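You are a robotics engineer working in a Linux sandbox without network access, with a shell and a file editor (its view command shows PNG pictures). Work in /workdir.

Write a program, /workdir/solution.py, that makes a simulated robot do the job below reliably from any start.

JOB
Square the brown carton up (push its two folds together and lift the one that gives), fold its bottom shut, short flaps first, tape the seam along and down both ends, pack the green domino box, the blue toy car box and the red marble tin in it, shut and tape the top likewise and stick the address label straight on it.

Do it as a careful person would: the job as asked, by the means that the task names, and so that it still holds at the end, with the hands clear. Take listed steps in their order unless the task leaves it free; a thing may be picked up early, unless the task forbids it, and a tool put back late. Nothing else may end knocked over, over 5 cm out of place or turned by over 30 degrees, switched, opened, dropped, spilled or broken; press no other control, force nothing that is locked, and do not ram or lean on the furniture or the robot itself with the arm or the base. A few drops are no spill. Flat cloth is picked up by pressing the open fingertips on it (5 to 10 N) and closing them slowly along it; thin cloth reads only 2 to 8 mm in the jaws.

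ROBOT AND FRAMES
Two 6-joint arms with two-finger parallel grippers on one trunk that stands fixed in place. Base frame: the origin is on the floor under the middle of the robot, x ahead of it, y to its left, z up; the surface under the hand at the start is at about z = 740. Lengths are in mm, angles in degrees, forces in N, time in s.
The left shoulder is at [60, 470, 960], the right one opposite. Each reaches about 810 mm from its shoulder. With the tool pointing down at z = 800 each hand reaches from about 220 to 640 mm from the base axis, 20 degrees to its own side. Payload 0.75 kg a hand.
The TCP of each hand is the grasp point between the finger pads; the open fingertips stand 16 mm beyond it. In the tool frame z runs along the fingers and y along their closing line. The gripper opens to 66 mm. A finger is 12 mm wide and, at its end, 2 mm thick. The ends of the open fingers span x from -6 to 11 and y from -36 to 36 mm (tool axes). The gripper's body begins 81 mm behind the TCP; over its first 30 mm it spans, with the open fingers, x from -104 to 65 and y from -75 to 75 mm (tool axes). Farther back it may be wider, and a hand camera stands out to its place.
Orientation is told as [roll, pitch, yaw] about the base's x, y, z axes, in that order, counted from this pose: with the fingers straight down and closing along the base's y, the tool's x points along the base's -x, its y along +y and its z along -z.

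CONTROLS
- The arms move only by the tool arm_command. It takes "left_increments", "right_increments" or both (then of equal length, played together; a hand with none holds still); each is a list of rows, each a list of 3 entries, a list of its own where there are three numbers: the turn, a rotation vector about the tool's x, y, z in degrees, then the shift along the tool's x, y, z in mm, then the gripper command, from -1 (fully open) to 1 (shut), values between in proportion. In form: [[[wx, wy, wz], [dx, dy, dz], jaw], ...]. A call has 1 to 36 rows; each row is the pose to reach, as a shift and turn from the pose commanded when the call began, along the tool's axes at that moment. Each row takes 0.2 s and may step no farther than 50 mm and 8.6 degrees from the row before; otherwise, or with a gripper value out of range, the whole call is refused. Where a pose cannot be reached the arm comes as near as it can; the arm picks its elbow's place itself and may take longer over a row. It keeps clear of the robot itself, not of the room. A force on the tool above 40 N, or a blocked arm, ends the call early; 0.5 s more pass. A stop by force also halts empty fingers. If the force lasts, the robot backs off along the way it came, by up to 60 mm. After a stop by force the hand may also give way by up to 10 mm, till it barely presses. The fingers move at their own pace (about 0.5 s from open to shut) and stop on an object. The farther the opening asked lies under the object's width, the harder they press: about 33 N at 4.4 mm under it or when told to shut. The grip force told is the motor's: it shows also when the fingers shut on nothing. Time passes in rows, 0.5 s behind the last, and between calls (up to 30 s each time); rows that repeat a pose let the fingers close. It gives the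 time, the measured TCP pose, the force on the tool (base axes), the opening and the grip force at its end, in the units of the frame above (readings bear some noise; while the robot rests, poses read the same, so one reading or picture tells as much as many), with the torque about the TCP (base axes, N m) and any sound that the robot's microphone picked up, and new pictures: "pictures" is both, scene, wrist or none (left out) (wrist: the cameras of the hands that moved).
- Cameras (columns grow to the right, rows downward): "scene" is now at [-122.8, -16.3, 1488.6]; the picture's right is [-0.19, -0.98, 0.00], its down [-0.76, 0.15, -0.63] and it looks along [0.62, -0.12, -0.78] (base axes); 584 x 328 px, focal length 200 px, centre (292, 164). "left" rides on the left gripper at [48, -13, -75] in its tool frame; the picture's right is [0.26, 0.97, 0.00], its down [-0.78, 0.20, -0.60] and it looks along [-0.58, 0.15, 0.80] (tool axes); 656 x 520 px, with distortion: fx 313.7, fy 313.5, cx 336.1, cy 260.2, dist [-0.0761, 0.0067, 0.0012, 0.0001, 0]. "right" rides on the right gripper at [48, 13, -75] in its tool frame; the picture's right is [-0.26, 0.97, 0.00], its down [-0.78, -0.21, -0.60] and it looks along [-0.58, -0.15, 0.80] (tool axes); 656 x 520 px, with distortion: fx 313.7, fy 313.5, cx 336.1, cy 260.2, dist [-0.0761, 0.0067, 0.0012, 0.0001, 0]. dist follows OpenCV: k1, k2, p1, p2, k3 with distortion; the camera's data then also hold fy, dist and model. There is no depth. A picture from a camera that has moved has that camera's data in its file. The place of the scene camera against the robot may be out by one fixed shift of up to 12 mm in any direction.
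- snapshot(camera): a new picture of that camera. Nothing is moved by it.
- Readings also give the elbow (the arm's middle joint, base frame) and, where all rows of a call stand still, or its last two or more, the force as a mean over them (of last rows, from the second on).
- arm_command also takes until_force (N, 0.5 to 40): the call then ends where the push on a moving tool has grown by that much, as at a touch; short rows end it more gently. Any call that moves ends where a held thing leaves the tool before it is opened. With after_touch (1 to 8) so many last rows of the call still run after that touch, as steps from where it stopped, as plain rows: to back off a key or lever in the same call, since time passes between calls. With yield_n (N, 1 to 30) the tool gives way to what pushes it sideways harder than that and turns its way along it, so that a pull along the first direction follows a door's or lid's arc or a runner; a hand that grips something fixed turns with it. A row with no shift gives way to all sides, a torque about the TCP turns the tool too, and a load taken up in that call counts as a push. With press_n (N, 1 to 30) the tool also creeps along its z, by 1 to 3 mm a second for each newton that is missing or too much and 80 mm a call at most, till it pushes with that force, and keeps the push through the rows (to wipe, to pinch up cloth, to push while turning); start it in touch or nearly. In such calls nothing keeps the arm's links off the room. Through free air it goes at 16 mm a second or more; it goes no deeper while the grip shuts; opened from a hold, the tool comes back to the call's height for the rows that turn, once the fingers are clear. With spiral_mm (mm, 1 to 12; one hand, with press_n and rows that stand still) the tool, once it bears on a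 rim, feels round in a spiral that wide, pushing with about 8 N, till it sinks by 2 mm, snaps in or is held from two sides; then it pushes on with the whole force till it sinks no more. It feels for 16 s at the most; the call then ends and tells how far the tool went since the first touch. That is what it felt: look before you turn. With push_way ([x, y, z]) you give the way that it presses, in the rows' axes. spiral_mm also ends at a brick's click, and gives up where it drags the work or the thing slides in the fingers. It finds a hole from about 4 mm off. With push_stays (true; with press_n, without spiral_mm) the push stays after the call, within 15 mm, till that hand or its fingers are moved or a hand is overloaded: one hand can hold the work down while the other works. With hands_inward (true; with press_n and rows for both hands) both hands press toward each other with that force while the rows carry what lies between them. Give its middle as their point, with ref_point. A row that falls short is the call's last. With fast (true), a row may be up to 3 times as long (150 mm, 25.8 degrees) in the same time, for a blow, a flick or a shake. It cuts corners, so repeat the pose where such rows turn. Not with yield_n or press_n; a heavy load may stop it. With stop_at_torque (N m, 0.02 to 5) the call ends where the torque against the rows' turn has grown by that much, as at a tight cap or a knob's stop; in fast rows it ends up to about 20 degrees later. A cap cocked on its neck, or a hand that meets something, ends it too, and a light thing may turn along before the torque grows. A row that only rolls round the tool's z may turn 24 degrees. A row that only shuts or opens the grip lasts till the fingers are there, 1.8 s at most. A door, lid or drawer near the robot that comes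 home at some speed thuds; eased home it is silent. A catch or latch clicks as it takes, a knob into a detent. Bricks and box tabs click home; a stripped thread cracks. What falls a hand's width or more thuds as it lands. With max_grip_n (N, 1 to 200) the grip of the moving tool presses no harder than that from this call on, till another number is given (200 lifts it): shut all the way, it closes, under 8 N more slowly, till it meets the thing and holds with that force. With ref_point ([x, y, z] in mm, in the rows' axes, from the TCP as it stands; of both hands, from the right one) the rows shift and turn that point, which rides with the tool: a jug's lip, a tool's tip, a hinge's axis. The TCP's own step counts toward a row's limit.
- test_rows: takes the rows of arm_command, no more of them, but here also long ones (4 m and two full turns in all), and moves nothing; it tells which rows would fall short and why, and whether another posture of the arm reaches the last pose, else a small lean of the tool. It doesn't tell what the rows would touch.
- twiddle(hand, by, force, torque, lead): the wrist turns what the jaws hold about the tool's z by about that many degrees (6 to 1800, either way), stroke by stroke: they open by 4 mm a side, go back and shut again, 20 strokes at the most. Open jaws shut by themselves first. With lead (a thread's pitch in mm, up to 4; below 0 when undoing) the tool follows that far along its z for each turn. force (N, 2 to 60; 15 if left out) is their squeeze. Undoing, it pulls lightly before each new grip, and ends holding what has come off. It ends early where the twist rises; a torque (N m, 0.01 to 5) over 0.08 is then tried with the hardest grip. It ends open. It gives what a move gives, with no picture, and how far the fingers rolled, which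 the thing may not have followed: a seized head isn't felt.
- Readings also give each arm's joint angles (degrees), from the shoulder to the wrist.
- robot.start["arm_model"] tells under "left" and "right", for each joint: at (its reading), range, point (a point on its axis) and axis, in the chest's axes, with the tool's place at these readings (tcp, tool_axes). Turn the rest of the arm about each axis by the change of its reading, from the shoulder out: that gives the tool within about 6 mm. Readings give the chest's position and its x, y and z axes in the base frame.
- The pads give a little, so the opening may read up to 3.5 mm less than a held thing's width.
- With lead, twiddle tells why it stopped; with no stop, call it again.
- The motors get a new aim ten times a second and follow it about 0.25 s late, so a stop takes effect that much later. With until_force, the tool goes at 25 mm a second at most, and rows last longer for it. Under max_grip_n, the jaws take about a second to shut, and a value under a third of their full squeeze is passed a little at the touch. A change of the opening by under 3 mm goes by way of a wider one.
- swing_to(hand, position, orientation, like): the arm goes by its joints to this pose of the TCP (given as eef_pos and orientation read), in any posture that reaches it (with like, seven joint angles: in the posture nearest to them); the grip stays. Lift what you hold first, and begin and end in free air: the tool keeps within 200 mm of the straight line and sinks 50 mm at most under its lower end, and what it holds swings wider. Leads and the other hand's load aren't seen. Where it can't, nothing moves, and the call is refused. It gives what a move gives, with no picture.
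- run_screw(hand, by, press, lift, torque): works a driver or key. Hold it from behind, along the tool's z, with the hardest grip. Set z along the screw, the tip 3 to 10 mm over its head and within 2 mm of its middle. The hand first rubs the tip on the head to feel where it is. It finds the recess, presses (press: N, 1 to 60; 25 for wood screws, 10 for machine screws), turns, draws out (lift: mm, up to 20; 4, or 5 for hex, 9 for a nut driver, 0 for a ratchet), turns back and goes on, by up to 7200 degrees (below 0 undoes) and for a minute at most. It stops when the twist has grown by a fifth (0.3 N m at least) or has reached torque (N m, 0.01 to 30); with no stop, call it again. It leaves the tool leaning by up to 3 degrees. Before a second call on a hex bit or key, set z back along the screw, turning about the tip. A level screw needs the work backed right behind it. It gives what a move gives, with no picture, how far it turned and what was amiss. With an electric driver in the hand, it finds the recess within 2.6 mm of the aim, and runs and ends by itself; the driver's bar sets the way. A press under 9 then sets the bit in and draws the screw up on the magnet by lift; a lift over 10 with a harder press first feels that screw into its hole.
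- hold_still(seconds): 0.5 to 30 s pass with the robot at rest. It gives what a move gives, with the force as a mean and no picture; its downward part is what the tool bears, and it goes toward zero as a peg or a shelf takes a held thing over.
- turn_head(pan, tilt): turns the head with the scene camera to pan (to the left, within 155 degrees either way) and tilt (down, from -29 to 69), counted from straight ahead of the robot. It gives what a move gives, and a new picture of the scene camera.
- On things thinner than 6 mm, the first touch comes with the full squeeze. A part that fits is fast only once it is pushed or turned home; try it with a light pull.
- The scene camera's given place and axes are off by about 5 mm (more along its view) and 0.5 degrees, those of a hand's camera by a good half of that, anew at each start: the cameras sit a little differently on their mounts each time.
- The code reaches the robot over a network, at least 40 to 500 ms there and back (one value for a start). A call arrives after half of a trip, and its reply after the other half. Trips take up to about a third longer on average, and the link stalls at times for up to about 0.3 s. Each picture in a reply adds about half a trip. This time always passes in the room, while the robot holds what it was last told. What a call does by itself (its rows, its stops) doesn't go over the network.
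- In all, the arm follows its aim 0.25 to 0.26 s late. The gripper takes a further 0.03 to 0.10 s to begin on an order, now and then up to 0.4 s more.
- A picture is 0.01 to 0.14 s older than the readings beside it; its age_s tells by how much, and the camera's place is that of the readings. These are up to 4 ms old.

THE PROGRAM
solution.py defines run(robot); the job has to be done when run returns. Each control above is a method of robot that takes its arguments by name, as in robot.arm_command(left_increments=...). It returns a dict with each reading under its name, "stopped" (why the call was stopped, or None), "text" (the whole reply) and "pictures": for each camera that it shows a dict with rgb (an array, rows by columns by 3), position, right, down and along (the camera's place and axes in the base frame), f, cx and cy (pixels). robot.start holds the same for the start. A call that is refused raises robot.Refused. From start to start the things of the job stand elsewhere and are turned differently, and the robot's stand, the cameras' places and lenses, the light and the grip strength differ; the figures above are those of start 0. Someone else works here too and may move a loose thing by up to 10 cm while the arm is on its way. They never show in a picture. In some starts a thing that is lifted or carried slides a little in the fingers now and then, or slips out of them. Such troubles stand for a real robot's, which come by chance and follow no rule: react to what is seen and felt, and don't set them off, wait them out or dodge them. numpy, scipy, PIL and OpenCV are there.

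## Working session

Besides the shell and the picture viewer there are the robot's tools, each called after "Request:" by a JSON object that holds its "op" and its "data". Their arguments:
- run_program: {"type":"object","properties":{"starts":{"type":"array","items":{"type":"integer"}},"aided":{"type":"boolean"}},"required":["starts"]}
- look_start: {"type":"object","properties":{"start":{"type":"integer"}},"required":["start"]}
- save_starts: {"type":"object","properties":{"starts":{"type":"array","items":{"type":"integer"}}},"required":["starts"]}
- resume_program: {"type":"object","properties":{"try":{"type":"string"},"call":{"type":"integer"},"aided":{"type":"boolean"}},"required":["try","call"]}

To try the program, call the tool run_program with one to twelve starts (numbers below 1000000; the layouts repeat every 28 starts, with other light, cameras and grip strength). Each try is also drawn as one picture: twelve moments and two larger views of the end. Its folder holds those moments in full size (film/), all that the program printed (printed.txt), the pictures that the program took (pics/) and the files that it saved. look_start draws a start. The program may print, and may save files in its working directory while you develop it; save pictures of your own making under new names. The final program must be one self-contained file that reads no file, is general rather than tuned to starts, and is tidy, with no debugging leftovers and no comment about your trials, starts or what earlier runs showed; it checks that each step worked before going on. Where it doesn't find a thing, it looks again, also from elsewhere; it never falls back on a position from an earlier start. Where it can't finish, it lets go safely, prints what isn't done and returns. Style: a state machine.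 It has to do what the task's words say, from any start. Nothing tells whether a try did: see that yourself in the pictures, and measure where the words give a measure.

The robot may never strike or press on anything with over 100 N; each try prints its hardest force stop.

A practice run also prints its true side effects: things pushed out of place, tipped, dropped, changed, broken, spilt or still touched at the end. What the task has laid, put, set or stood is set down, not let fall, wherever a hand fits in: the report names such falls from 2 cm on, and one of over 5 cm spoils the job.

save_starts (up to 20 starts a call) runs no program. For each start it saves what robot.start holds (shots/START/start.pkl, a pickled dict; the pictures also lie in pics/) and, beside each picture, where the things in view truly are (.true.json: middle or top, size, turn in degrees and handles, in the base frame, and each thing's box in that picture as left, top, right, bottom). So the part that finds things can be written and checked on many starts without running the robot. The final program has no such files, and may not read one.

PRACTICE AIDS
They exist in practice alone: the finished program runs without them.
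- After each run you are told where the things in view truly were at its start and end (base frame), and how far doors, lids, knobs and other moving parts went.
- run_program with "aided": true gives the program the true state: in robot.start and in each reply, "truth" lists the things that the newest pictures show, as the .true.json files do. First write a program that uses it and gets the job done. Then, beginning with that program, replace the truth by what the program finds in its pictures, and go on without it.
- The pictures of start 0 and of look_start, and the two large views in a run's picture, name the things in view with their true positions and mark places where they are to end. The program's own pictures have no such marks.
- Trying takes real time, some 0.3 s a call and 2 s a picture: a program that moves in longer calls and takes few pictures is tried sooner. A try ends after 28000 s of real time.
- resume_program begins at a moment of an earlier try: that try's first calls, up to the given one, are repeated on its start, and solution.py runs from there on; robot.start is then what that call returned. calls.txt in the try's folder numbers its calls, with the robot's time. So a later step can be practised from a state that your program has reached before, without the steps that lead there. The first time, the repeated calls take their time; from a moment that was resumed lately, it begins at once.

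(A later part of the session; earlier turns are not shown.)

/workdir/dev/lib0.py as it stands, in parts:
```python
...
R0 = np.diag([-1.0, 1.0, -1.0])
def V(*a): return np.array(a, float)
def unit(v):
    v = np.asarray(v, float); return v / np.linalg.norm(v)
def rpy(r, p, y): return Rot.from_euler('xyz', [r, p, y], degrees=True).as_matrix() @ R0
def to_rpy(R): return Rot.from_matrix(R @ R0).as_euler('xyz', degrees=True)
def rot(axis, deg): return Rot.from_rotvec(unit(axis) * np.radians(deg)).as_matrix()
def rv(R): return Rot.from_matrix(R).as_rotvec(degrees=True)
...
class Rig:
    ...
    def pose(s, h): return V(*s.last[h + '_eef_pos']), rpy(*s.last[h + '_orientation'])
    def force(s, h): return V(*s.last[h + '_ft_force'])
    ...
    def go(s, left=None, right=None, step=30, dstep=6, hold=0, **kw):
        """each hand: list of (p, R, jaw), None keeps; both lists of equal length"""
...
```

```bash
cd /workdir/runs/003_start0; ls . pics film; cut -c1-260 printed.txt | head -50; head -c 1500 calls.txt
```

```text
.:
calls.txt
film
film.png
pics
printed.txt
solution.py

film:
00_0s.png
01_0s.png
02_3s.png
03_3s.png
04_9s.png
05_9s.png
06_15s.png
07_15s.png
08_23s.png
09_23s.png
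10_23s.png
11_23s.png

pics:
000_left.json
000_left.png
000_right.json
000_right.png
000_scene.json
000_scene.png
001_left.json
001_left.png
001_right.json
001_right.png
001_scene.json
001_scene.png
002_right.json
002_right.png
003_left.json
003_left.png
003_right.json
003_right.png
004_left.json
004_left.png
004_right.json
004_right.png
007_left.json
007_left.png
007_right.json
007_right.png
010_left.json
010_left.png
010_right.json
010_right.png
010_scene.json
010_scene.png
['Refused', 'start']
clock: 2.5
left_eef_pos: [448.2, 250.3, 991.6]
left_orientation: [0.8, 1.7, 0.0]
left_ft_force: [1.7, -2.4, -0.1]
left_torque: [0.15, 0.13, 0.04]
left_finger_gap: 66.1
left_grip_force: 0.1
left_joint angles: [29.5, 19.1, 0.0, 77.2, 0.1, 85.6, 29.4]
left_elbow: [197.2, 394.3, 1223.2]
right_eef_pos: [556.2, -120.5, 903.5]
right_orientation: [0.2, -49.6, 14.6]
right_ft_force: [-5.8, -5.3, 2.8]
right_torque: [-0.1, 0.02, -0.17]
right_finger_gap: 65.7
right_grip_force: 0.1
right_joint angles: [41.6, 31.6, 0.0, 88.6, -57.6, 23.9, 73.4]
right_elbow: [215.5, -329.0, 1184.1]
left joints allow a turn about the tool's z of: [200.0, -140.0]
right joints allow a turn about the tool's z of: [100.0, -250.0]
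chest position: [-0.0, 0.0, 959.9]
chest axes: [[1.0, 0.0, 0.0], [0.0, 1.0, 0.0], [0.0, 0.0, 1.0]]
head pan, tilt: [-11.0, 51.1]
dict_keys(['stopped', 'text', 'clock', 'left_eef_pos', 'left_orientation', 'left_ft_force', 'left_torque', 'left_finger_gap', 'left_grip_force', 'left_joint angles', 'left_elbow', 'right_eef_pos', 'right_orientation', 'right_ft_force', 'right_torque', 'right_f
 l t2.5 [448.2 250.3 991.6] [0.8 1.7 0. ] e [-1.8  0.3 -8.4] [ 0.2  1.3 -0. ] F [ 1.7 -2.4 -0.1] gap 66.1 
 r t2.5 [ 556.2 -120.5  903.5] [  0.2 -49.6  14.6] e [-3.8 -0.5  3.5] [ 0.   0.4 -0.2] F [-5.8 -5.3  2.8] gap 65.7 
 l t3.9 [448.5 250.6 991.9] [0.8 1.6 0. ] e [-1.5  0.6 -8.1] [ 0.2  1.2 -0. ] F [ 1.5 -1.6 -1. ] gap 66.1 
 r t3.9 [615.3 -98.3 904. ] [ -0.2 -50.   15.3] e [-4.7  1.7  4. ] [-0.1 -0.   0.1] F [-7.2 -5.6  0.7] gap 65.7 
 l t6.7 [537.2 199.  968.9] [-0.9  7.2 -0.3] e [-22.8   9.   18.9] [-0.9 -2.8 -0.2] F [-5.2  2.3  0.3] gap 66.1 
 r t6.7 [ 516.1 -396.5  935.3] [1.8 9.6 2.4] e [ 16.1  53.5 -14.7] [  2.  -10.4   1.9] F [-7.6 -1.1 -2.2] gap 65.7 
 l t8.8 [504.4 207.7 850.4] [  1.2 -28.8   0. ] e [-15.6  17.7  20.4] [ 1.  11.2  0.7] F [ 6.2 -5.2 -2.7] gap 66.1 
 r t8.8 [ 587.2 -390.9  905.1] [ 1.9 16.7  2.8] e [-2.8 59.1 25.1] [  2.1 -13.3   2. ] F [-6.8  0.1  1.4] gap 65.7 
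 l t10.9 [523.9 293.4 986.7] [-0.3  8.9 -0.2] e [ 3.9 13.4 36.7] [-0.3  8.9 -0.2] F [-10.5   4.5  -3.4] gap 66.1 
 r t10.9 [ 571.4 -395.6  959.7] [  1.7 -11.7   1.8] e [-18.6  54.4   9.7] [  1.9 -11.7   2. ] F [9.3 1.  1.1] gap 65.7 
 l t14.7 [585.8 300.6 855. ] [-10.9 -29.9 -84.5] e [-14.2  10.6  25. ] [-0.4  9.4  0. ] F [-12.2   1.8   0.3] gap 66.1 
 r t14.7 [ 611.4 -508.9  858.1] [-14.7 -21.4  97.2] e [11.4 61.1 28.1] [  2.3 -13.6   2. ] F [-10.6   2.3   0.5] gap 65.7 
 l t18.6 [526.3 294.6 981.9] [-0.6  9.4 -0.4] e [ 6.3 14.6 31.9] [-0.6  9.4 -0.3] F [-10.2   3.9  -3.8] gap 66.1 
 r t18.6 [ 569.1 -394.8  957.7] [  1.8 -11.8   1.7] e [-20.9  55.2   7.7] [  2.  -11.8   1.9] F [ 2.1  0.3 -1.4] gap 65.7 
 l t22.6 [385.8 114.4 851.9] [ -8.9 -21.5 -96.5] e [-14.2  14.4  61.9] [-0.3  8.5  0.3] F [1.4 0.4 2. ] gap 66.1 
 r t22.6 [ 603.4 -292.4  866. ] [ 13.3  -2.8 -68.4] e [ 3.4 57.6 36. ] [  2.1 -13.4   1.9] F [-9.2 -3.1  0.7] gap 65.7 
[{'name': 'brown carton', 'centre': [419.0, -63.0, 742.0], 'size': [240.0, 101.0, 4.0], 'yaw': -74.0, 'tilt': 0, 'foot_top_z': [740.0, 743.0]}, {'name': 'green domino box', 'centre': [451.0, 163.0, 758.0], 'size': [140.0, 50.0, 36.0], 'yaw': 131.0, 'tilt': 0, 
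1 2.5 s arm_command
2 3.9 s arm_command
3 6.7 s arm_command
4 8.8 s arm_command
5 10.9 s arm_command
6 14.7 s arm_command
7 18.6 s arm_command
8 22.6 s arm_command
```

View /workdir/runs/003_start0/film.png

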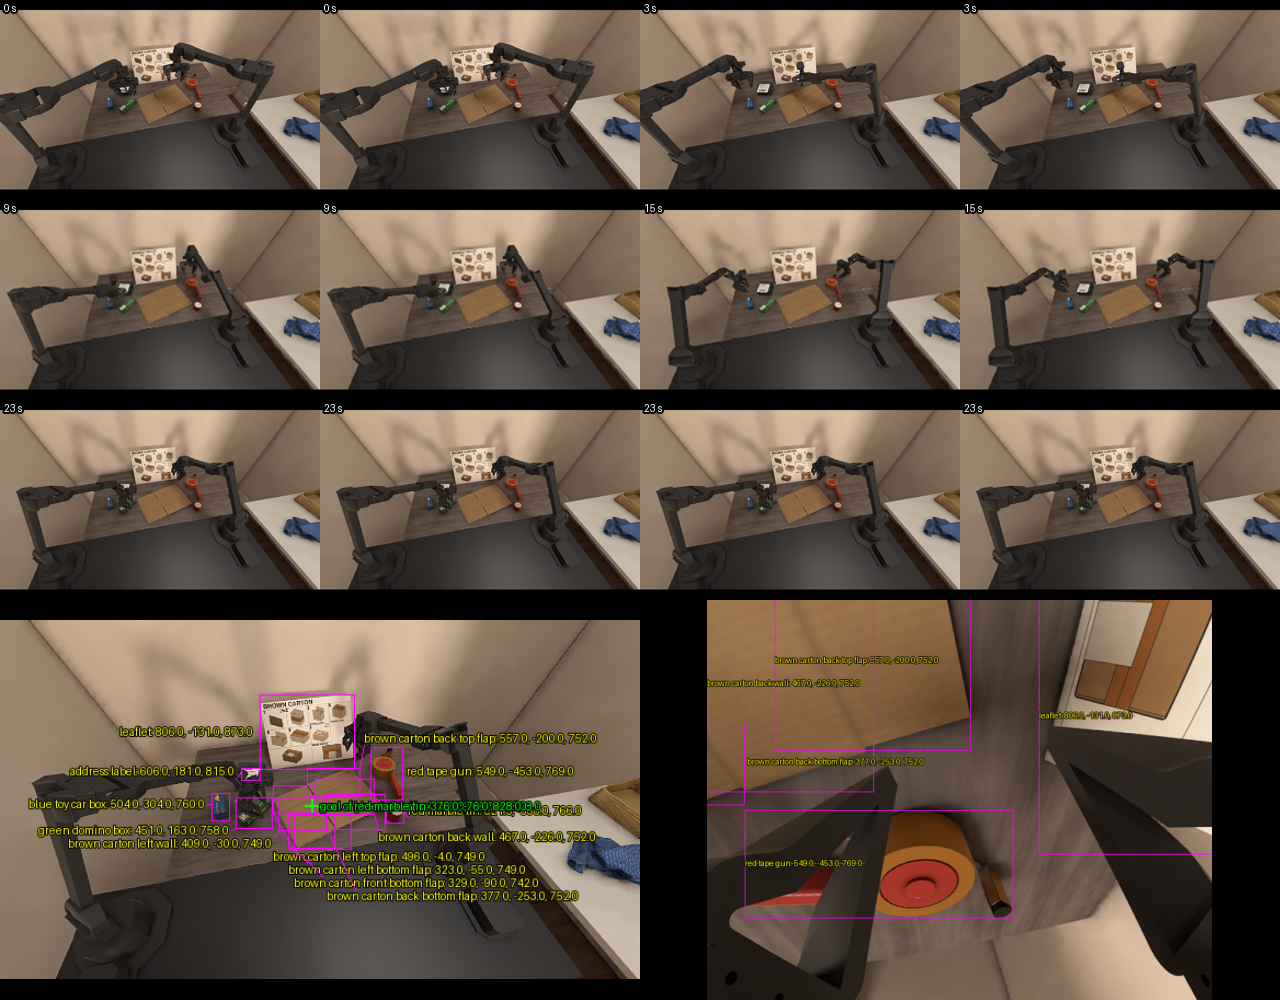

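```bash
cd /workdir; cat > tools/mont.py <<'EOF'
#!/usr/bin/env python3
"""mont.py out cols scale file[:rot180][:l,t,r,b] ..."""
import sys
from PIL import Image, ImageDraw
out, cols, sc = sys.argv[1], int(sys.argv[2]), float(sys.argv[3])
ims=[]
for a in sys.argv[4:]:
    f,*o=a.split(':'); im=Image.open(f).convert('RGB')
    for x in o:
        if x=='r': im=im.rotate(180)
        else: im=im.crop(tuple(map(int,x.split(','))))
    im=im.resize((int(im.width*sc),int(im.height*sc)),Image.LANCZOS)
    ImageDraw.Draw(im).text((3,3),f.split('/')[-1][:-4],fill=(255,255,0))
    ims.append(im)
w=max(i.width for i in ims); h=max(i.height for i in ims)
W=Image.new('RGB',(w*cols,h*((len(ims)+cols-1)//cols)))
for i,im in enumerate(ims): W.paste(im,((i%cols)*w,(i//cols)*h))
W.save('/workdir/view/'+out+'.png')
EOF
chmod +x tools/mont.py; cd runs/003_start0/pics; /workdir/tools/mont.py a 2 1.2 001_right.png:r 002_right.png:r 004_right.png:r 007_right.png:r; /workdir/tools/mont.py b 2 1.0 003_left.png:r 004_left.png:r 007_left.png:r 010_left.png:r
```

```text
(no output)
```

View /workdir/view/a.png

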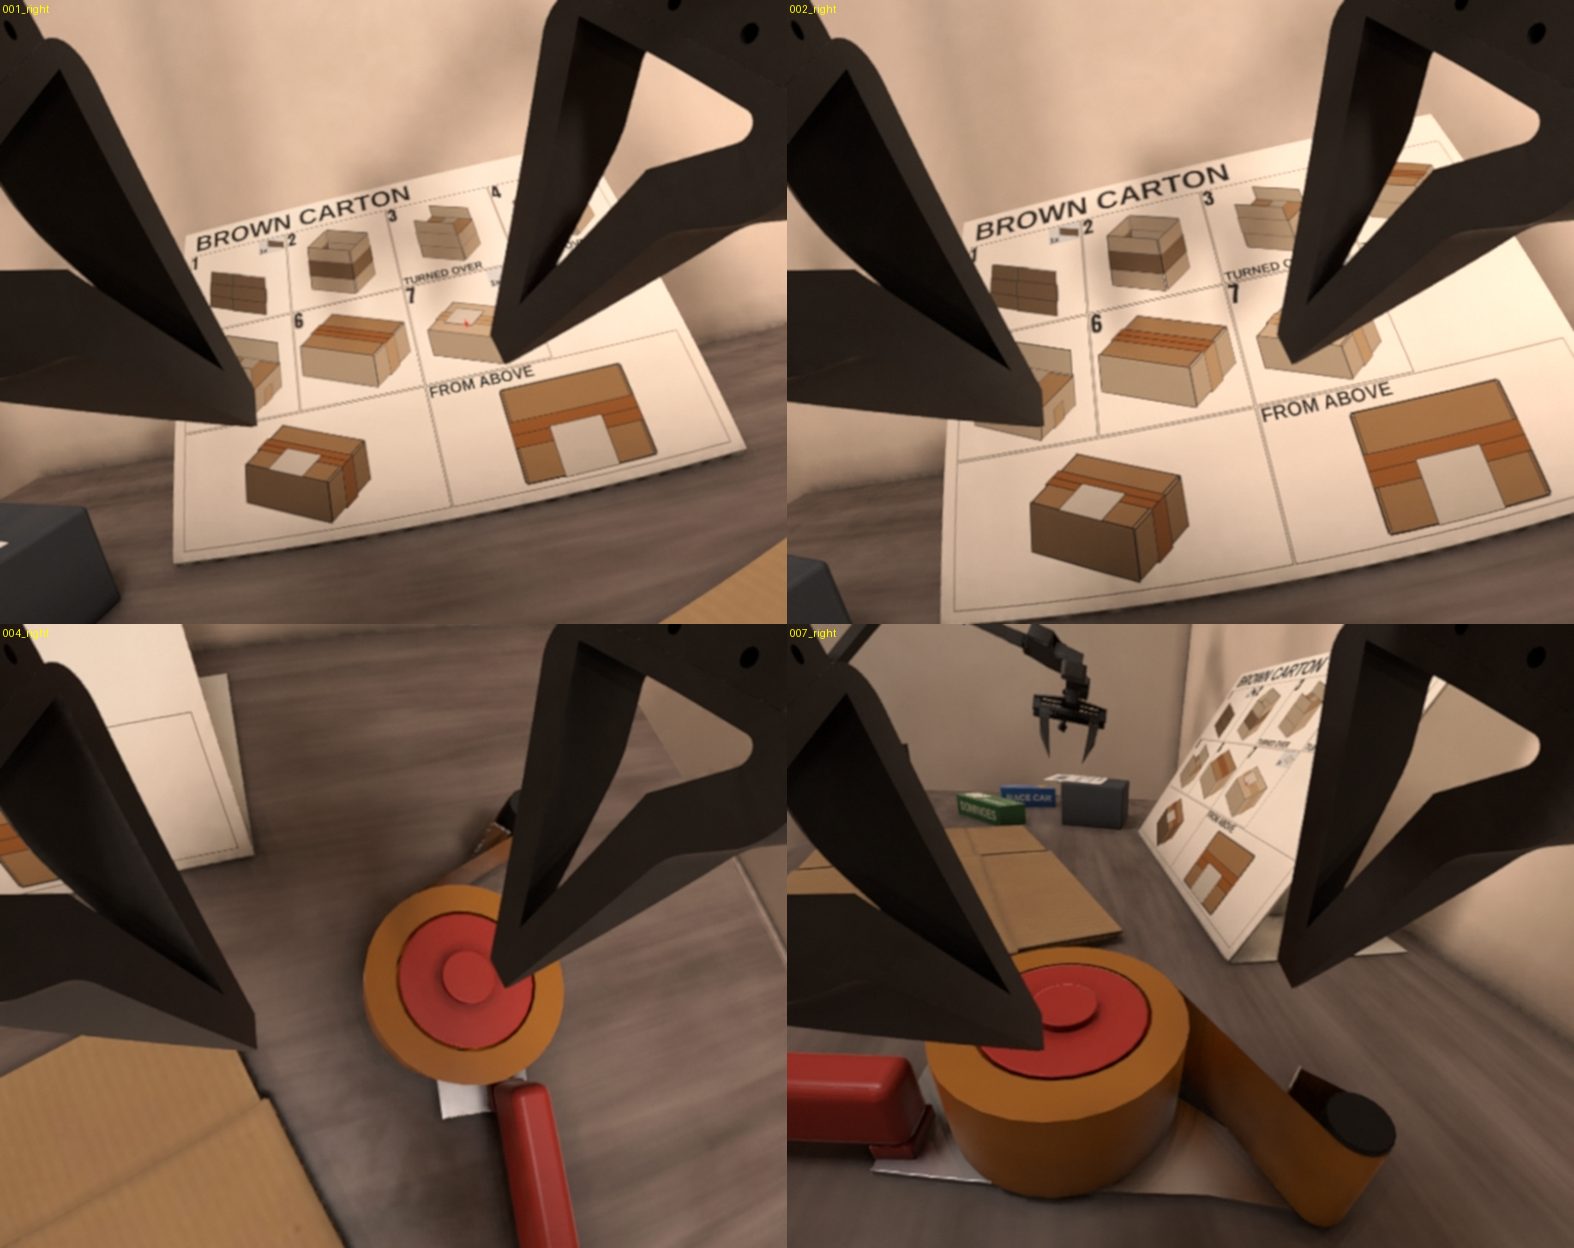

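View /workdir/view/b.png

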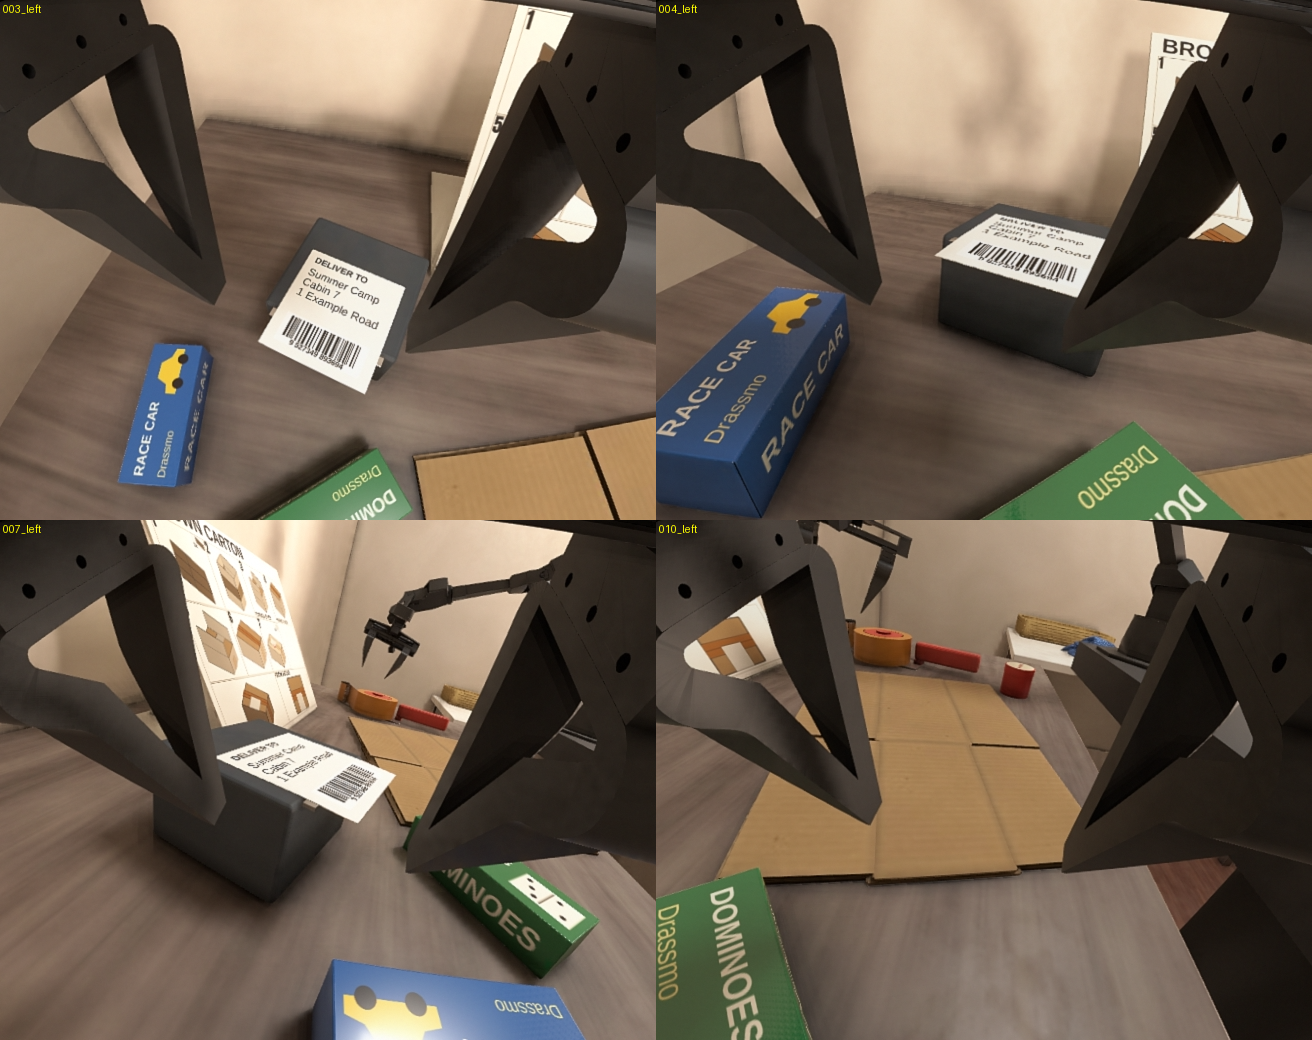

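```bash
cd /workdir/dev && cat > kin.py <<'EOF'
SHOULDER = {'left': V(60, 470, 960), 'right': V(60, -470, 960)}
SIGN = {'left': -1.0, 'right': 1.0}
UPPER, KINK, FORE, HAND = 305.94, 11.31, 300.0, 199.8
LIM = np.array([[-175, 175], [-104, 70], [2, 178], [-175, 175], [-105, 126], [-175, 175]], float)
def Rz(a): return rot((0, 0, 1), a)
def Ry(a): return rot((0, 1, 0), a)
def Rx(a): return rot((1, 0, 0), a)
def fk(h, q):
    s = SIGN[h]
    A = Rz(s * q[0])
    elbow = SHOULDER[h] + A @ Ry(q[1] + KINK) @ V(0, 0, UPPER)
    B = A @ Ry(q[1] + q[2])
    wrist = elbow + B @ V(0, 0, FORE)
    R = B @ Rz(s * q[3]) @ Ry(q[4]) @ Rz(s * q[5])
    return wrist + R[:, 2] * HAND, R, elbow, wrist
def wrap(a): return (a + 180) % 360 - 180
def ik(h, p, R):
    """both wrist postures"""
    s = SIGN[h]
    w = p - R[:, 2] * HAND - SHOULDER[h]
    az = np.degrees(np.arctan2(w[1], w[0])); d = np.linalg.norm(w)
    if d > UPPER + FORE - 0.5: return []
    lean = np.degrees(np.arctan2(np.hypot(w[0], w[1]), w[2]))
    a = np.degrees(np.arccos((UPPER**2 + d * d - FORE**2) / (2 * UPPER * d)))
    b = np.degrees(np.arccos((FORE**2 + d * d - UPPER**2) / (2 * FORE * d)))
    q2 = lean - a - KINK; q3 = lean + b - q2
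    M = (Rz(az) @ Ry(q2 + q3)).T @ R
    q5 = np.degrees(np.arccos(np.clip(M[2, 2], -1, 1)))
    q4 = np.degrees(np.arctan2(M[1, 2], M[0, 2])); q6 = np.degrees(np.arctan2(M[2, 1], -M[2, 0]))
    return [V(s * az, q2, q3, s * q4, q5, s * q6), V(s * az, q2, q3, s * wrap(q4 + 180), -q5, s * wrap(q6 + 180))]
def margin(q): return np.min(np.minimum(q - LIM[:, 0], LIM[:, 1] - q))
def joints(r, h): return np.delete(V(*r[h + '_joint angles']), 2)
def project(cam, P):
    d = np.atleast_2d(P) - cam['position']
    z = d @ cam['along']; x = d @ cam['right'] / z; y = d @ cam['down'] / z
    if 'dist' in cam:
        k1, k2, p1, p2, k3 = cam['dist']; r2 = x * x + y * y; k = 1 + r2 * (k1 + r2 * (k2 + r2 * k3))
        x, y = x * k + 2 * p1 * x * y + p2 * (r2 + 2 * x * x), y * k + p1 * (r2 + 2 * y * y) + 2 * p2 * x * y
    return np.column_stack([cam['cx'] + cam['f'] * x, cam['cy'] + cam.get('fy', cam['f']) * y])
def rays(cam, uv):
    uv = np.atleast_2d(np.asarray(uv, float))
    K = np.array([[cam['f'], 0, cam['cx']], [0, cam.get('fy', cam['f']), cam['cy']], [0, 0, 1]])
    n = cv2.undistortPointsIter(uv[:, None], K, np.asarray(cam.get('dist', np.zeros(5)), float), None, None, (3, 30, 1e-9))[:, 0]
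    return n[:, :1] * cam['right'] + n[:, 1:] * cam['down'] + cam['along']
def on_plane(cam, uv, z):
    d = rays(cam, uv); return cam['position'] + d * ((z - cam['position'][2]) / d[:, 2:])
EOF
cat > /workdir/tools/base.py <<'EOF'
exec(open('/workdir/dev/lib0.py').read()); exec(open('/workdir/dev/kin.py').read())
import pickle, glob, os, sys
from PIL import Image
def load(path):
    c = json.load(open(path + '.json'))
    c = {k: (np.array(v, float) if isinstance(v, list) else v) for k, v in c.items()}
    c['rgb'] = np.array(Image.open(path + '.png').convert('RGB')); return c
def start(s): return pickle.load(open(f'/workdir/shots/{s}/start.pkl', 'rb'))
def truth(s):
    T = {}
    for c in ['left', 'right', 'scene']:
        for t in json.load(open(f'/workdir/shots/{s}/pics/000_{c}.true.json'))['things']: T[t['name']] = t
    return T
def save(im, name='a'): Image.fromarray(np.clip(im,0,255).astype(np.uint8)).save(f'/workdir/view/{name}.png')
EOF
cd /workdir; python3 - <<'EOF'
exec(open('/workdir/tools/base.py').read())
for s in (0,1,2):
    st=start(s)
    for h in ('left','right'):
        q=np.delete(V(*st['arm_model'][h]['at']),2)
        p,R,e,w=fk(h,q)
        print(p-st[h+'_eef_pos'], rv(R@rpy(*st[h+'_orientation']).T), e-st[h+'_elbow'], ik(h,V(*st[h+'_eef_pos']),rpy(*st[h+'_orientation']))[0]-q)
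p,R,e,w=fk('right',V(41.6, 31.6, 88.6, -57.6, 23.9, 73.4)); print(p,to_rpy(R),e)
for s in range(6):
    st=start(s)
    for h in ('left','right'):
        c=st['pictures'][h]; R=rpy(*st[h+'_orientation']); p=V(*st[h+'_eef_pos'])
        print(s,h,R.T@(c['position']-p), np.round(R.T@c['along']*1000), np.round(R.T@c['right']*1000), c['f'],c['cx'],c['cy'],c['dist'][0], c['rgb'].shape)
EOF
```

```text
[ 0.1 -0.3 -0.3] [ 0.   0.1 -0.1] [-1.5  0.1  0.3] [ 0.  -0.1  0.1 -0.  -0.1  0.1]
[ 0.3  0.4 -0.2] [0. 0. 0.] [2.5 2.3 2.2] [ 0.  -0.1  0.1 -0.  -0.   0. ]
[ 0.1 -0.4 -0.2] [ 0.   0.1 -0.1] [-3.1 -0.9 -0.7] [-0.  -0.1  0.1 -0.  -0.1  0. ]
[ 0.3  0.4 -0.1] [0.  0.1 0. ] [-0.8  0.2 -1.2] [ 0.  -0.1  0.1 -0.1 -0.   0.1]
[ 0.1 -0.3 -0.3] [ 0.  0. -0.] [ 4.8 -2.4 -1.7] [-0.  -0.1  0.1 -0.  -0.1  0. ]
[ 0.3  0.5 -0.2] [-0.   0.   0.1] [ 0.8  1.5 -0.7] [-0.  -0.2  0.2  0.  -0.1  0. ]
[ 556.8 -120.3  903.8] [  0.2 -49.6  14.7] [ 215.8 -331.7 1184.1]
0 left [ 47.5 -13.  -73.5] [-577.  153.  803.] [256. 967.  -0.] 313.7 336.1 260.2 -0.0761 (520, 656, 3)
0 right [ 48.1  12.3 -74.2] [-577. -152.  802.] [-256.  967.   -0.] 313.7 336.1 260.2 -0.0761 (520, 656, 3)
1 left [ 48.6 -12.3 -73.8] [-578.  153.  801.] [255. 967.  -1.] 313.7 336.1 260.2 -0.0761 (520, 656, 3)
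1 right [ 47.7  13.1 -74.2] [-578. -152.  802.] [-257.  966.   -2.] 313.7 336.1 260.2 -0.0761 (520, 656, 3)
2 left [ 47.8 -13.4 -73.6] [-576.  153.  803.] [258. 966.   1.] 313.7 336.1 260.2 -0.0761 (520, 656, 3)
2 right [ 48.4  12.5 -74. ] [-576. -154.  803.] [-255.  967.    3.] 313.7 336.1 260.2 -0.0761 (520, 656, 3)
3 left [ 47.4 -12.5 -73.5] [-577.  151.  803.] [255. 967.   1.] 313.7 336.1 260.2 -0.0761 (520, 656, 3)
3 right [ 48.1  12.3 -74.1] [-576. -154.  803.] [-258.  966.   -0.] 313.7 336.1 260.2 -0.0761 (520, 656, 3)
4 left [ 47.9 -13.4 -73.5] [-577.  154.  802.] [257. 966.  -1.] 313.7 336.1 260.2 -0.0761 (520, 656, 3)
4 right [ 48.5  12.2 -74.2] [-577. -152.  803.] [-256.  967.   -1.] 313.7 336.1 260.2 -0.0761 (520, 656, 3)
5 left [ 48.2 -12.  -73.7] [-576.  153.  803.] [258. 966.   0.] 313.7 336.1 260.2 -0.0761 (520, 656, 3)
5 right [ 47.9  12.9 -74.1] [-576. -152.  803.] [-254.  967.    1.] 313.7 336.1 260.2 -0.0761 (520, 656, 3)
```

```bash
cd /workdir; cat >> tools/base.py <<'EOF'
def boxpts(t):
    c=V(*t['centre']); s=V(*t['size'])/2; R=Rz(t['yaw'])
    return np.array([c+R@(s*V(a,b,d)) for a in(-1,1) for b in(-1,1) for d in(-1,1)])
EDGES=[(0,1),(0,2),(0,4),(1,3),(1,5),(2,3),(2,6),(3,7),(4,5),(4,6),(5,7),(6,7)]
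def line(im,cam,a,b,col=(0,255,255),S=1):
    P=np.linspace(a,b,12); ok=(P-cam['position'])@cam['along']>20
    uv=(project(cam,P[ok])+.5)*S-.5 if ok.any() else []
    if len(uv)>1 and np.abs(uv).max()<5000: cv2.polylines(im,[np.round(uv*16).astype(np.int32)],False,col,1,cv2.LINE_AA,4)
def big(cam,S): return cv2.resize(cam['rgb'],None,fx=S,fy=S,interpolation=cv2.INTER_CUBIC)
EOF
python3 - <<'EOF'
exec(open('/workdir/tools/base.py').read())
rows=[]
for s in (0,7):
    st=start(s); T=truth(s); ims=[]
    for h in ('left','right'):
        cam=st['pictures'][h]; im=cam['rgb'].copy()
        for n in ('green domino box','blue toy car box','red marble tin','address label','red tape gun','label feeder'):
            P=boxpts(T[n])
            for a,b in EDGES: line(im,cam,P[a],P[b])
        c=T['brown carton']; R=Rz(c['yaw']); o=V(*c['centre'])
        P=[o+R@V(u,w,10) for u,w in((-120,-136),(290,-136),(290,136),(-120,136))]
        for i in range(4): line(im,cam,P[i],P[(i+1)%4])
        ims.append(im[::-1,::-1])
    rows.append(np.hstack(ims))
save(np.vstack(rows))
EOF
```

```text
(no output)
```

View /workdir/view/a.png

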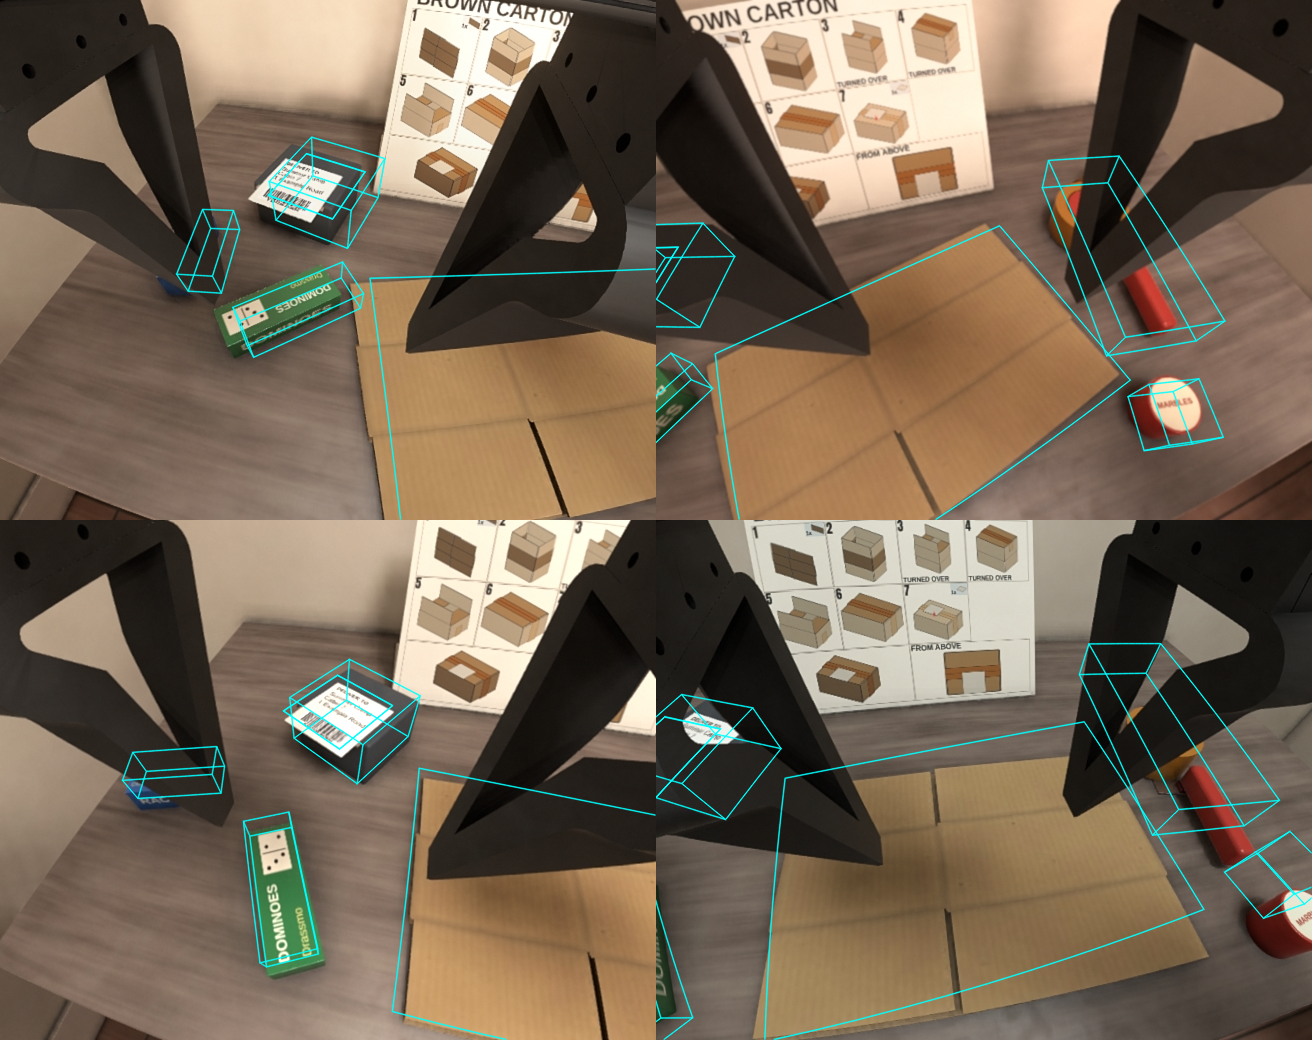

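```bash
cd /workdir/dev && cat > e2.py <<'EOF'
import pickle
def jpath(h, qa, qb):
    n = 1
    while True:
        P = [fk(h, qa + (qb - qa) * k / n) for k in range(n + 1)]
        if all(np.linalg.norm(a[0] - b[0]) < 45 and np.linalg.norm(rv(a[1].T @ b[1])) < 8 for a, b in zip(P, P[1:])): return P[1:]
        n += 1
def sample(h, q, rng):
    s = -SIGN[h]
    while True:
        p = V(rng.uniform(280, 560), s * rng.uniform(-100, 450), rng.uniform(900, 1080))
        az = rng.uniform(-180, 180); tilt = rng.uniform(0, 85)
        R = Rz(az) @ Ry(-tilt) @ Rz(rng.uniform(-180, 180)) @ R0
        look = R @ V(-0.58, 0.15 * s, 0.8); c = p + R @ V(48, -13 * s, -75)
        if look @ unit(V(520, 0, 760) - c) < np.cos(np.radians(25)): continue
        S = ik(h, p, R)
        if not S: continue
        t = S[0]
        if margin(t) < 8 or t[4] < 15 or abs(t[3]) > 110 or t[1] < -30: continue
        P = jpath(h, q, t)
        if all(a[0][2] > 880 and a[0][0] < 600 and a[0][0] > 250 and a[3][2] > 940 and s * a[0][1] < 520 for a in P): return t, P
def run(robot):
    g = Rig(robot); rng = np.random.default_rng(1); out = []
    g.go(left=(V(330, 520, 1050), rpy(0, 0, 0)), right=(V(330, -520, 1050), rpy(0, 0, 0)))
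    out.append(('scene', robot.snapshot(camera='scene')))
    print(robot.test_rows(left_increments=[[[0,0,0],[-500,0,0],-1]]))
    for h in ('left', 'right'):
        q = q0 = ik(h, *g.cmd[h])[0]
        for i in range(26):
            t, P = sample(h, q, rng); q = t
            r = g.go(**{h: [(a[0], a[1]) for a in P]}, step=50, dstep=8.5, hold=2, pictures='wrist')
            print(h, i, t, joints(r, h) - t, g.pose(h)[0] - g.cmd[h][0], g.force(h), r['stopped'])
            r['cmdq'] = t; out.append((h, r))
        g.go(**{h: [(a[0], a[1]) for a in jpath(h, q, q0)]}, step=50, dstep=8.5)
    for _, r in out:
        for c in r['pictures'].values(): c['rgb'] = cv2.imencode('.jpg', c['rgb'], [1, 97])[1].tobytes()
    pickle.dump(out, open('cal.pkl', 'wb'))
    print(' ' * 2500)
EOF
cat lib0.py kin.py e2.py > ../solution.py
```

```text
(no output)
```

Request:
{"op": "run_program", "data": {"starts": [7,0]}}

```text
start 7: the program ran to its end; ended at 233 s after 59 calls; force stops 0; side effects: none; picture: runs/004_start7/film.png
truly, at the start (base frame, mm): brown carton middle [426.0, -65.0, 742.0], turned -90.0 degrees; green domino box middle [370.0, 183.0, 758.0], turned 28.0 degrees; brown carton inside top [381.0, -65.0, 828.0], turned -90.0 degrees; blue toy car box middle [471.0, 357.0, 760.0], turned -71.0 degrees; red marble tin middle [294.0, -446.0, 766.0], turned -81.0 degrees; address label middle [579.0, 170.0, 815.0], turned -119.0 degrees; brown carton front bottom flap middle [332.0, -65.0, 742.0], turned to 0.0 degrees (shut 90.0, open 0.0); brown carton left bottom flap middle [336.0, -29.0, 749.0], turned to 0.0 degrees (shut 90.0, open 0.0); brown carton back bottom flap middle [332.0, -234.0, 752.0], turned to 0.0 degrees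 (shut 90.0, open 0.0); brown carton left wall middle [426.0, -30.0, 749.0], turned to 2.0 degrees (shut 90.0, open 0.0); brown carton back wall middle [425.0, -235.0, 752.0], turned to 178.0 degrees (shut 90.0, open 0.0); brown carton front top flap middle [520.0, -65.0, 742.0], turned to 0.0 degrees (shut 90.0, open 0.0); brown carton left top flap middle [516.0, -30.0, 749.0], turned to 0.0 degrees (shut 90.0, open 0.0); brown carton back top flap middle [519.0, -235.0, 752.0], turned to 0.0 degrees (shut 90.0, open 0.0); label feeder middle [607.0, 154.0, 777.0], turned -119.0 degrees; red tape gun middle [521.0, -446.0, 769.0], turned -10.0 degrees
truly, at the end (base frame, mm): brown carton middle [426.0, -65.0, 742.0], turned -90.0 degrees; green domino box middle [370.0, 183.0, 758.0], turned 28.0 degrees; brown carton inside top [381.0, -65.0, 828.0], turned -90.0 degrees; blue toy car box middle [471.0, 357.0, 760.0], turned -71.0 degrees; red marble tin middle [294.0, -446.0, 766.0], turned -81.0 degrees; address label middle [579.0, 170.0, 815.0], turned -119.0 degrees; red tape gun middle [521.0, -446.0, 769.0], turned -10.0 degrees; brown carton right bottom flap middle [335.0, -270.0, 745.0], turned to -0.0 degrees (shut 90.0, open 0.0); brown carton right wall middle [425.0, -270.0, 745.0], turned to 2.0 degrees (shut 90.0, open 0.0); brown carton back bottom flap middle [332.0, -234.0, 752.0], turned to 0.0 degrees (shut 90.0, open 0.0); brown carton back wall middle [425.0, -235.0, 752.0], turned to 178.0 degrees (shut 90.0, open 0.0)
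truly, parts that move: brown carton front bottom flap turns from 90 (shut) to 0 (open) degrees: 0 at the start, 0 to 0 on the way, 0 at the end; brown carton left bottom flap turns from 90 (shut) to 0 (open) degrees: 0 at the start, 0 to 0 on the way, 0 at the end; brown carton back bottom flap turns from 90 (shut) to 0 (open) degrees: 0 at the start, 0 to 0 on the way, 0 at the end; brown carton left wall turns from 90 (shut) to 0 (open) degrees: 2 at the start, 2 to 2 on the way, 2 at the end; brown carton back wall turns from 90 (shut) to 0 (open) degrees: 178 at the start, 178 to 178 on the way, 178 at the end; brown carton front top flap turns from 90 (shut) to 0 (open) degrees: 0 at the start, 0 to 0 on the way, 0 at the end; brown carton left top flap turns from 90 (shut) to 0 (open) degrees: 0 at the start, 0 to 0 on the way, 0 at the end; brown carton back top flap turns from 90 (shut) to 0 (open) degrees: 0 at the start, 0 to 0 on the way, 0 at the end

start 0: the program ran to its end; ended at 209 s after 59 calls; force stops 0; side effects: none; picture: runs/004_start0/film.png
truly, at the start (base frame, mm): brown carton middle [419.0, -63.0, 742.0], turned -74.0 degrees; green domino box middle [451.0, 163.0, 758.0], turned 131.0 degrees; brown carton inside top [376.0, -76.0, 828.0], turned -74.0 degrees; blue toy car box middle [504.0, 304.0, 760.0], turned 11.0 degrees; red marble tin middle [321.0, -396.0, 766.0], turned -101.0 degrees; address label middle [606.0, 181.0, 815.0], turned -103.0 degrees; brown carton back bottom flap middle [377.0, -253.0, 752.0], turned to 0.0 degrees (shut 90.0, open 0.0); brown carton back wall middle [467.0, -226.0, 752.0], turned to 178.0 degrees (shut 90.0, open 0.0); brown carton left wall middle [409.0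, -30.0, 749.0], turned to 2.0 degrees (shut 90.0, open 0.0); brown carton left bottom flap middle [323.0, -55.0, 749.0], turned to 0.0 degrees (shut 90.0, open 0.0); brown carton front bottom flap middle [329.0, -90.0, 742.0], turned to 0.0 degrees (shut 90.0, open 0.0); brown carton left top flap middle [496.0, -4.0, 749.0], turned to 0.0 degrees (shut 90.0, open 0.0); brown carton back top flap middle [557.0, -200.0, 752.0], turned to 0.0 degrees (shut 90.0, open 0.0); brown carton front top flap middle [509.0, -37.0, 742.0], turned to 0.0 degrees (shut 90.0, open 0.0); label feeder middle [638.0, 174.0, 777.0], turned -103.0 degrees; red tape gun middle [549.0, -453.0, 769.0], turned -7.0 degrees
truly, at the end (base frame, mm): brown carton middle [419.0, -63.0, 742.0], turned -74.0 degrees; green domino box middle [451.0, 163.0, 758.0], turned 131.0 degrees; brown carton inside top [376.0, -76.0, 828.0], turned -74.0 degrees; blue toy car box middle [504.0, 304.0, 760.0], turned 11.0 degrees; red marble tin middle [321.0, -396.0, 766.0], turned -101.0 degrees; address label middle [606.0, 181.0, 815.0], turned -103.0 degrees; red tape gun middle [549.0, -453.0, 769.0], turned -7.0 degrees; brown carton right bottom flap middle [391.0, -286.0, 745.0], turned to -0.0 degrees (shut 90.0, open 0.0); brown carton back bottom flap middle [377.0, -253.0, 752.0], turned to 0.0 degrees (shut 90.0, open 0.0); brown carton back wall middle [467.0, -226.0, 752.0], turned to 178.0 degrees (shut 90.0, open 0.0)
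truly, parts that move: brown carton back bottom flap turns from 90 (shut) to 0 (open) degrees: 0 at the start, 0 to 0 on the way, 0 at the end; brown carton back wall turns from 90 (shut) to 0 (open) degrees: 178 at the start, 178 to 178 on the way, 178 at the end; brown carton left wall turns from 90 (shut) to 0 (open) degrees: 2 at the start, 2 to 2 on the way, 2 at the end; brown carton left bottom flap turns from 90 (shut) to 0 (open) degrees: 0 at the start, 0 to 0 on the way, 0 at the end; brown carton front bottom flap turns from 90 (shut) to 0 (open) degrees: 0 at the start, 0 to 0 on the way, 0 at the end; brown carton left top flap turns from 90 (shut) to 0 (open) degrees: 0 at the start, 0 to 0 on the way, 0 at the end; brown carton back top flap turns from 90 (shut) to 0 (open) degrees: 0 at the start, 0 to 0 on the way, 0 at the end; brown carton front top flap turns from 90 (shut) to 0 (open) degrees: 0 at the start, 0 to 0 on the way, 0 at the end
```

```bash
cd /workdir; ls runs runs/*7; cut -c1-700 runs/*start7/printed.txt | head -30
```

```text
runs:
003_start0
004_start0
004_start7

runs/004_start7:
cal.pkl
calls.txt
film
film.png
pics
printed.txt
solution.py
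{'stopped': None, 'text': 'left hand would fall short: row 1 (row 1: the arm is stretched; short by 238.0 mm and 0.0 degrees; no clear posture reaches the last pose from here)', 'left hand would fall short': 'row 1 (row 1: the arm is stretched; short by 238.0 mm and 0.0 degrees; no clear posture reaches the last pose from here)', 'pictures': {}}
left 0 [ 24.5  -6.7 119.2  -1.8  56.3 -26.3] [-0.5 -1.   0.   0.8  0.1 -0.2] [-0.4  0.8  5.6] [0.  1.  3.1] None
left 1 [   3.    -8.8  113.8   34.2   51.6 -109.3] [-0.3  1.1  0.6  0.7  0.5 -0.4] [ -2.2   0.1 -10.4] [ 1.4 -0.1 -2.8] None
left 2 [60.2 17.9 91.   4.3 44.7 18.5] [-0.1 -0.8  0.6  0.   0.1 -0.2] [-1.1  3.3  3.5] [-3.3  6.5 -0.2] None
left 3 [ 39.6  23.7  87.2 -12.7  54.9 -90.8] [ 0.  -0.5  0.1  0.5  0.   0.1] [-1.7 -0.8  3.6] [-5.2  4.9 -1. ] None
left 4 [ -29.8  -27.   136.9   58.1   70.9 -144.1] [-0.4  1.2 -0.2  0.5  0.5 -0.7] [ 2.   1.2 -2.1] [ 5.4  1.9 -0.2] None
left 5 [ 65.2  24.2  86.7 -22.5  74.8  23.3] [-0.1 -0.6  0.3  0.1 -0.2 -0.2] [-0.1  1.3  3.5] [-2.5  6.8 -0.8] None
left 6 [ 58.2  13.7  92.1 -21.4  78.6 -39.6] [ 0.3  1.4 -0.4 -0.1 -0.2  0.3] [-0.6 -3.2 -7.6] [ 3.9 -5.9 -1. ] None
left 7 [ 16.8  30.3 103.1 104.3  62.   31.7] [ 0.1 -0.4 -0.4  0.1  0.6 -0.1] [-0.6 -2.3  7.8] [ 1.1 -0.8  2. ] None
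left 8 [ 21.2  36.3  53.    7.4 102.9 -58.9] [-0.2 -0.2 -0.1  0.6  0.1  0.1] [-0.2  0.2  3.2] [-9.3  4.  -2.9] None
left 9 [ 64.2  45.1  47.1 -14.8 114.8   1.2] [ 0.1 -0.2 -0.3 -0.1  0.1 -0.2] [ 0.1 -0.5  3.5] [-4.8 10.9 -2.2] None
left 10 [  8.9  -6.   94.4   0.4  95.2 -56.2] [-0.3  1.  -0.2  0.6  0.3 -0.4] [ 1.3 -0.5 -4.5] [ 6.  -1.3  3.2] None
left 11 [39.6 38.4 70.7 51.5 37.7 50.8] [-0.  -0.5  0.2 -0.6  0.5  0.3] [-1.7  1.7  3.2] [-6.   5.5  1.2] None
left 12 [49.2 30.7 56.7 -0.5 82.7 11.9] [-0.2  2.2 -0.3  0.2  0.4  0.1] [  1.1   0.1 -18.8] [ 0.8 -1.1 -3.4] None
left 13 [55.8 11.2 76.6 -2.7 67.7 85.8] [-0.1  1.6 -0.6  0.   0.7 -0.2] [  2.1  -1.4 -10.7] [ 4.7 -6.9  2.5] None
left 14 [-13.2  -0.  115.1  31.7  84.4 -47.1] [-0.3  1.3 -0.   0.7 -0.1 -0.9] [ 1.2  0.  -5.4] [ 5.7  0.  -1.5] None
left 15 [ 28.4  -2.5 113.    7.8  78.  -29.6] [-0.1  0.8  0.5  0.5  0.2 -0.1] [-3.4  0.8 -5.9] [ 2.  -0.6 -2.2] None
left 16 [61.7 26.5 68.5 12.2 63.7 56.2] [-0.  -0.7  0.5 -0.2  0.1  0. ] [-0.2  3.4  3. ] [-3.5  6.6 -1.8] None
left 17 [  7.4  49.   74.6  61.2 115.5 -17. ] [ 0.2 -0.4 -0.4  0.2 -0.  -0. ] [ 0.5 -1.8  4.3] [-0.4 -0.7  1.9] None
left 18 [ 15.4 -20.9 141.   -4.2  19.1 -57.5] [-0.4  0.9 -0.5  2.4  0.7 -1.7] [ 0.1 -0.4 -3.5] [ 4.  -1.1 -0.3] None
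left 19 [ 30.6  52.4  17.   42.3 112.   38.6] [-0.3  0.9 -2.4  0.2  0.8  1.1] [1.7 1.9 3.8] [-4.3  1.8 -1.2] None
left 20 [-19.2  30.2 107.5  65.1 103.1   3.5] [ 0.4  2.2 -0.5  0.3  1.  -0.1] [-0.3 -2.3 -7.5] [ 4.9  1.4 -3.6] None
left 21 [ 31.5  13.7  90.7   9.5  72.1 -47. ] [-0.2  1.6  0.2  0.4  0.5 -0.1] [ -2.5   2.  -12.5] [ 0.9 -0.7 -3. ] None
left 22 [  49.6   34.6   71.8  -38.2   48.9 -128.1] [-0.1 -0.4  0.2  0.2  0.4  0.1] [-1.2  2.4  3.1] [-4.4  6.8  0.3] None
left 23 [ 4.8  6.2 89.8 41.2 85.5 -3.4] [-0.3  1.5 -0.2  0.3  0.3 -0.6] [ 3.3  1.2 -8.1] [ 6.4 -1.7  1.3] None
left 24 [ 65.7  23.4  69.   -4.4  43.5 109.8] [ 0.  -0.2 -0.4 -0.2  1.   0. ] [-0.4  2.3  3.1] [-3.1  7.5 -1.8] None
left 25 [61.6 49.  31.   3.9 95.5 44.2] [ 0.2  0.1 -0.6 -0.3  0.3  0.3] [-0.5 -0.6  3.9] [ 0.9 -3.4  2. ] None
right 0 [ 68.2   8.4 101.5 -31.1  59.7  -7.5] [ 0.  -1.   0.6 -0.1  0.4  0. ] [-1.4 -5.   3.6] [-1.  -4.3 -0.4] None
right 1 [ 36.  -16.8 134.1 -18.8  49.5 -39.5] [ 0.3  0.7 -0.4 -0.1 -0.1  0.4] [ 0.5  2.8 -1.1] [ 3.6  3.3 -0.3] None
right 2 [ 25.4  -1.4 109.3 -11.5  68.9 -56.9] [ 0.1 -0.5  0.5  0.4 -0.3 -0.1] [-2.2  0.5  1.1] [-5.3 -2.1 -1.5] None
```

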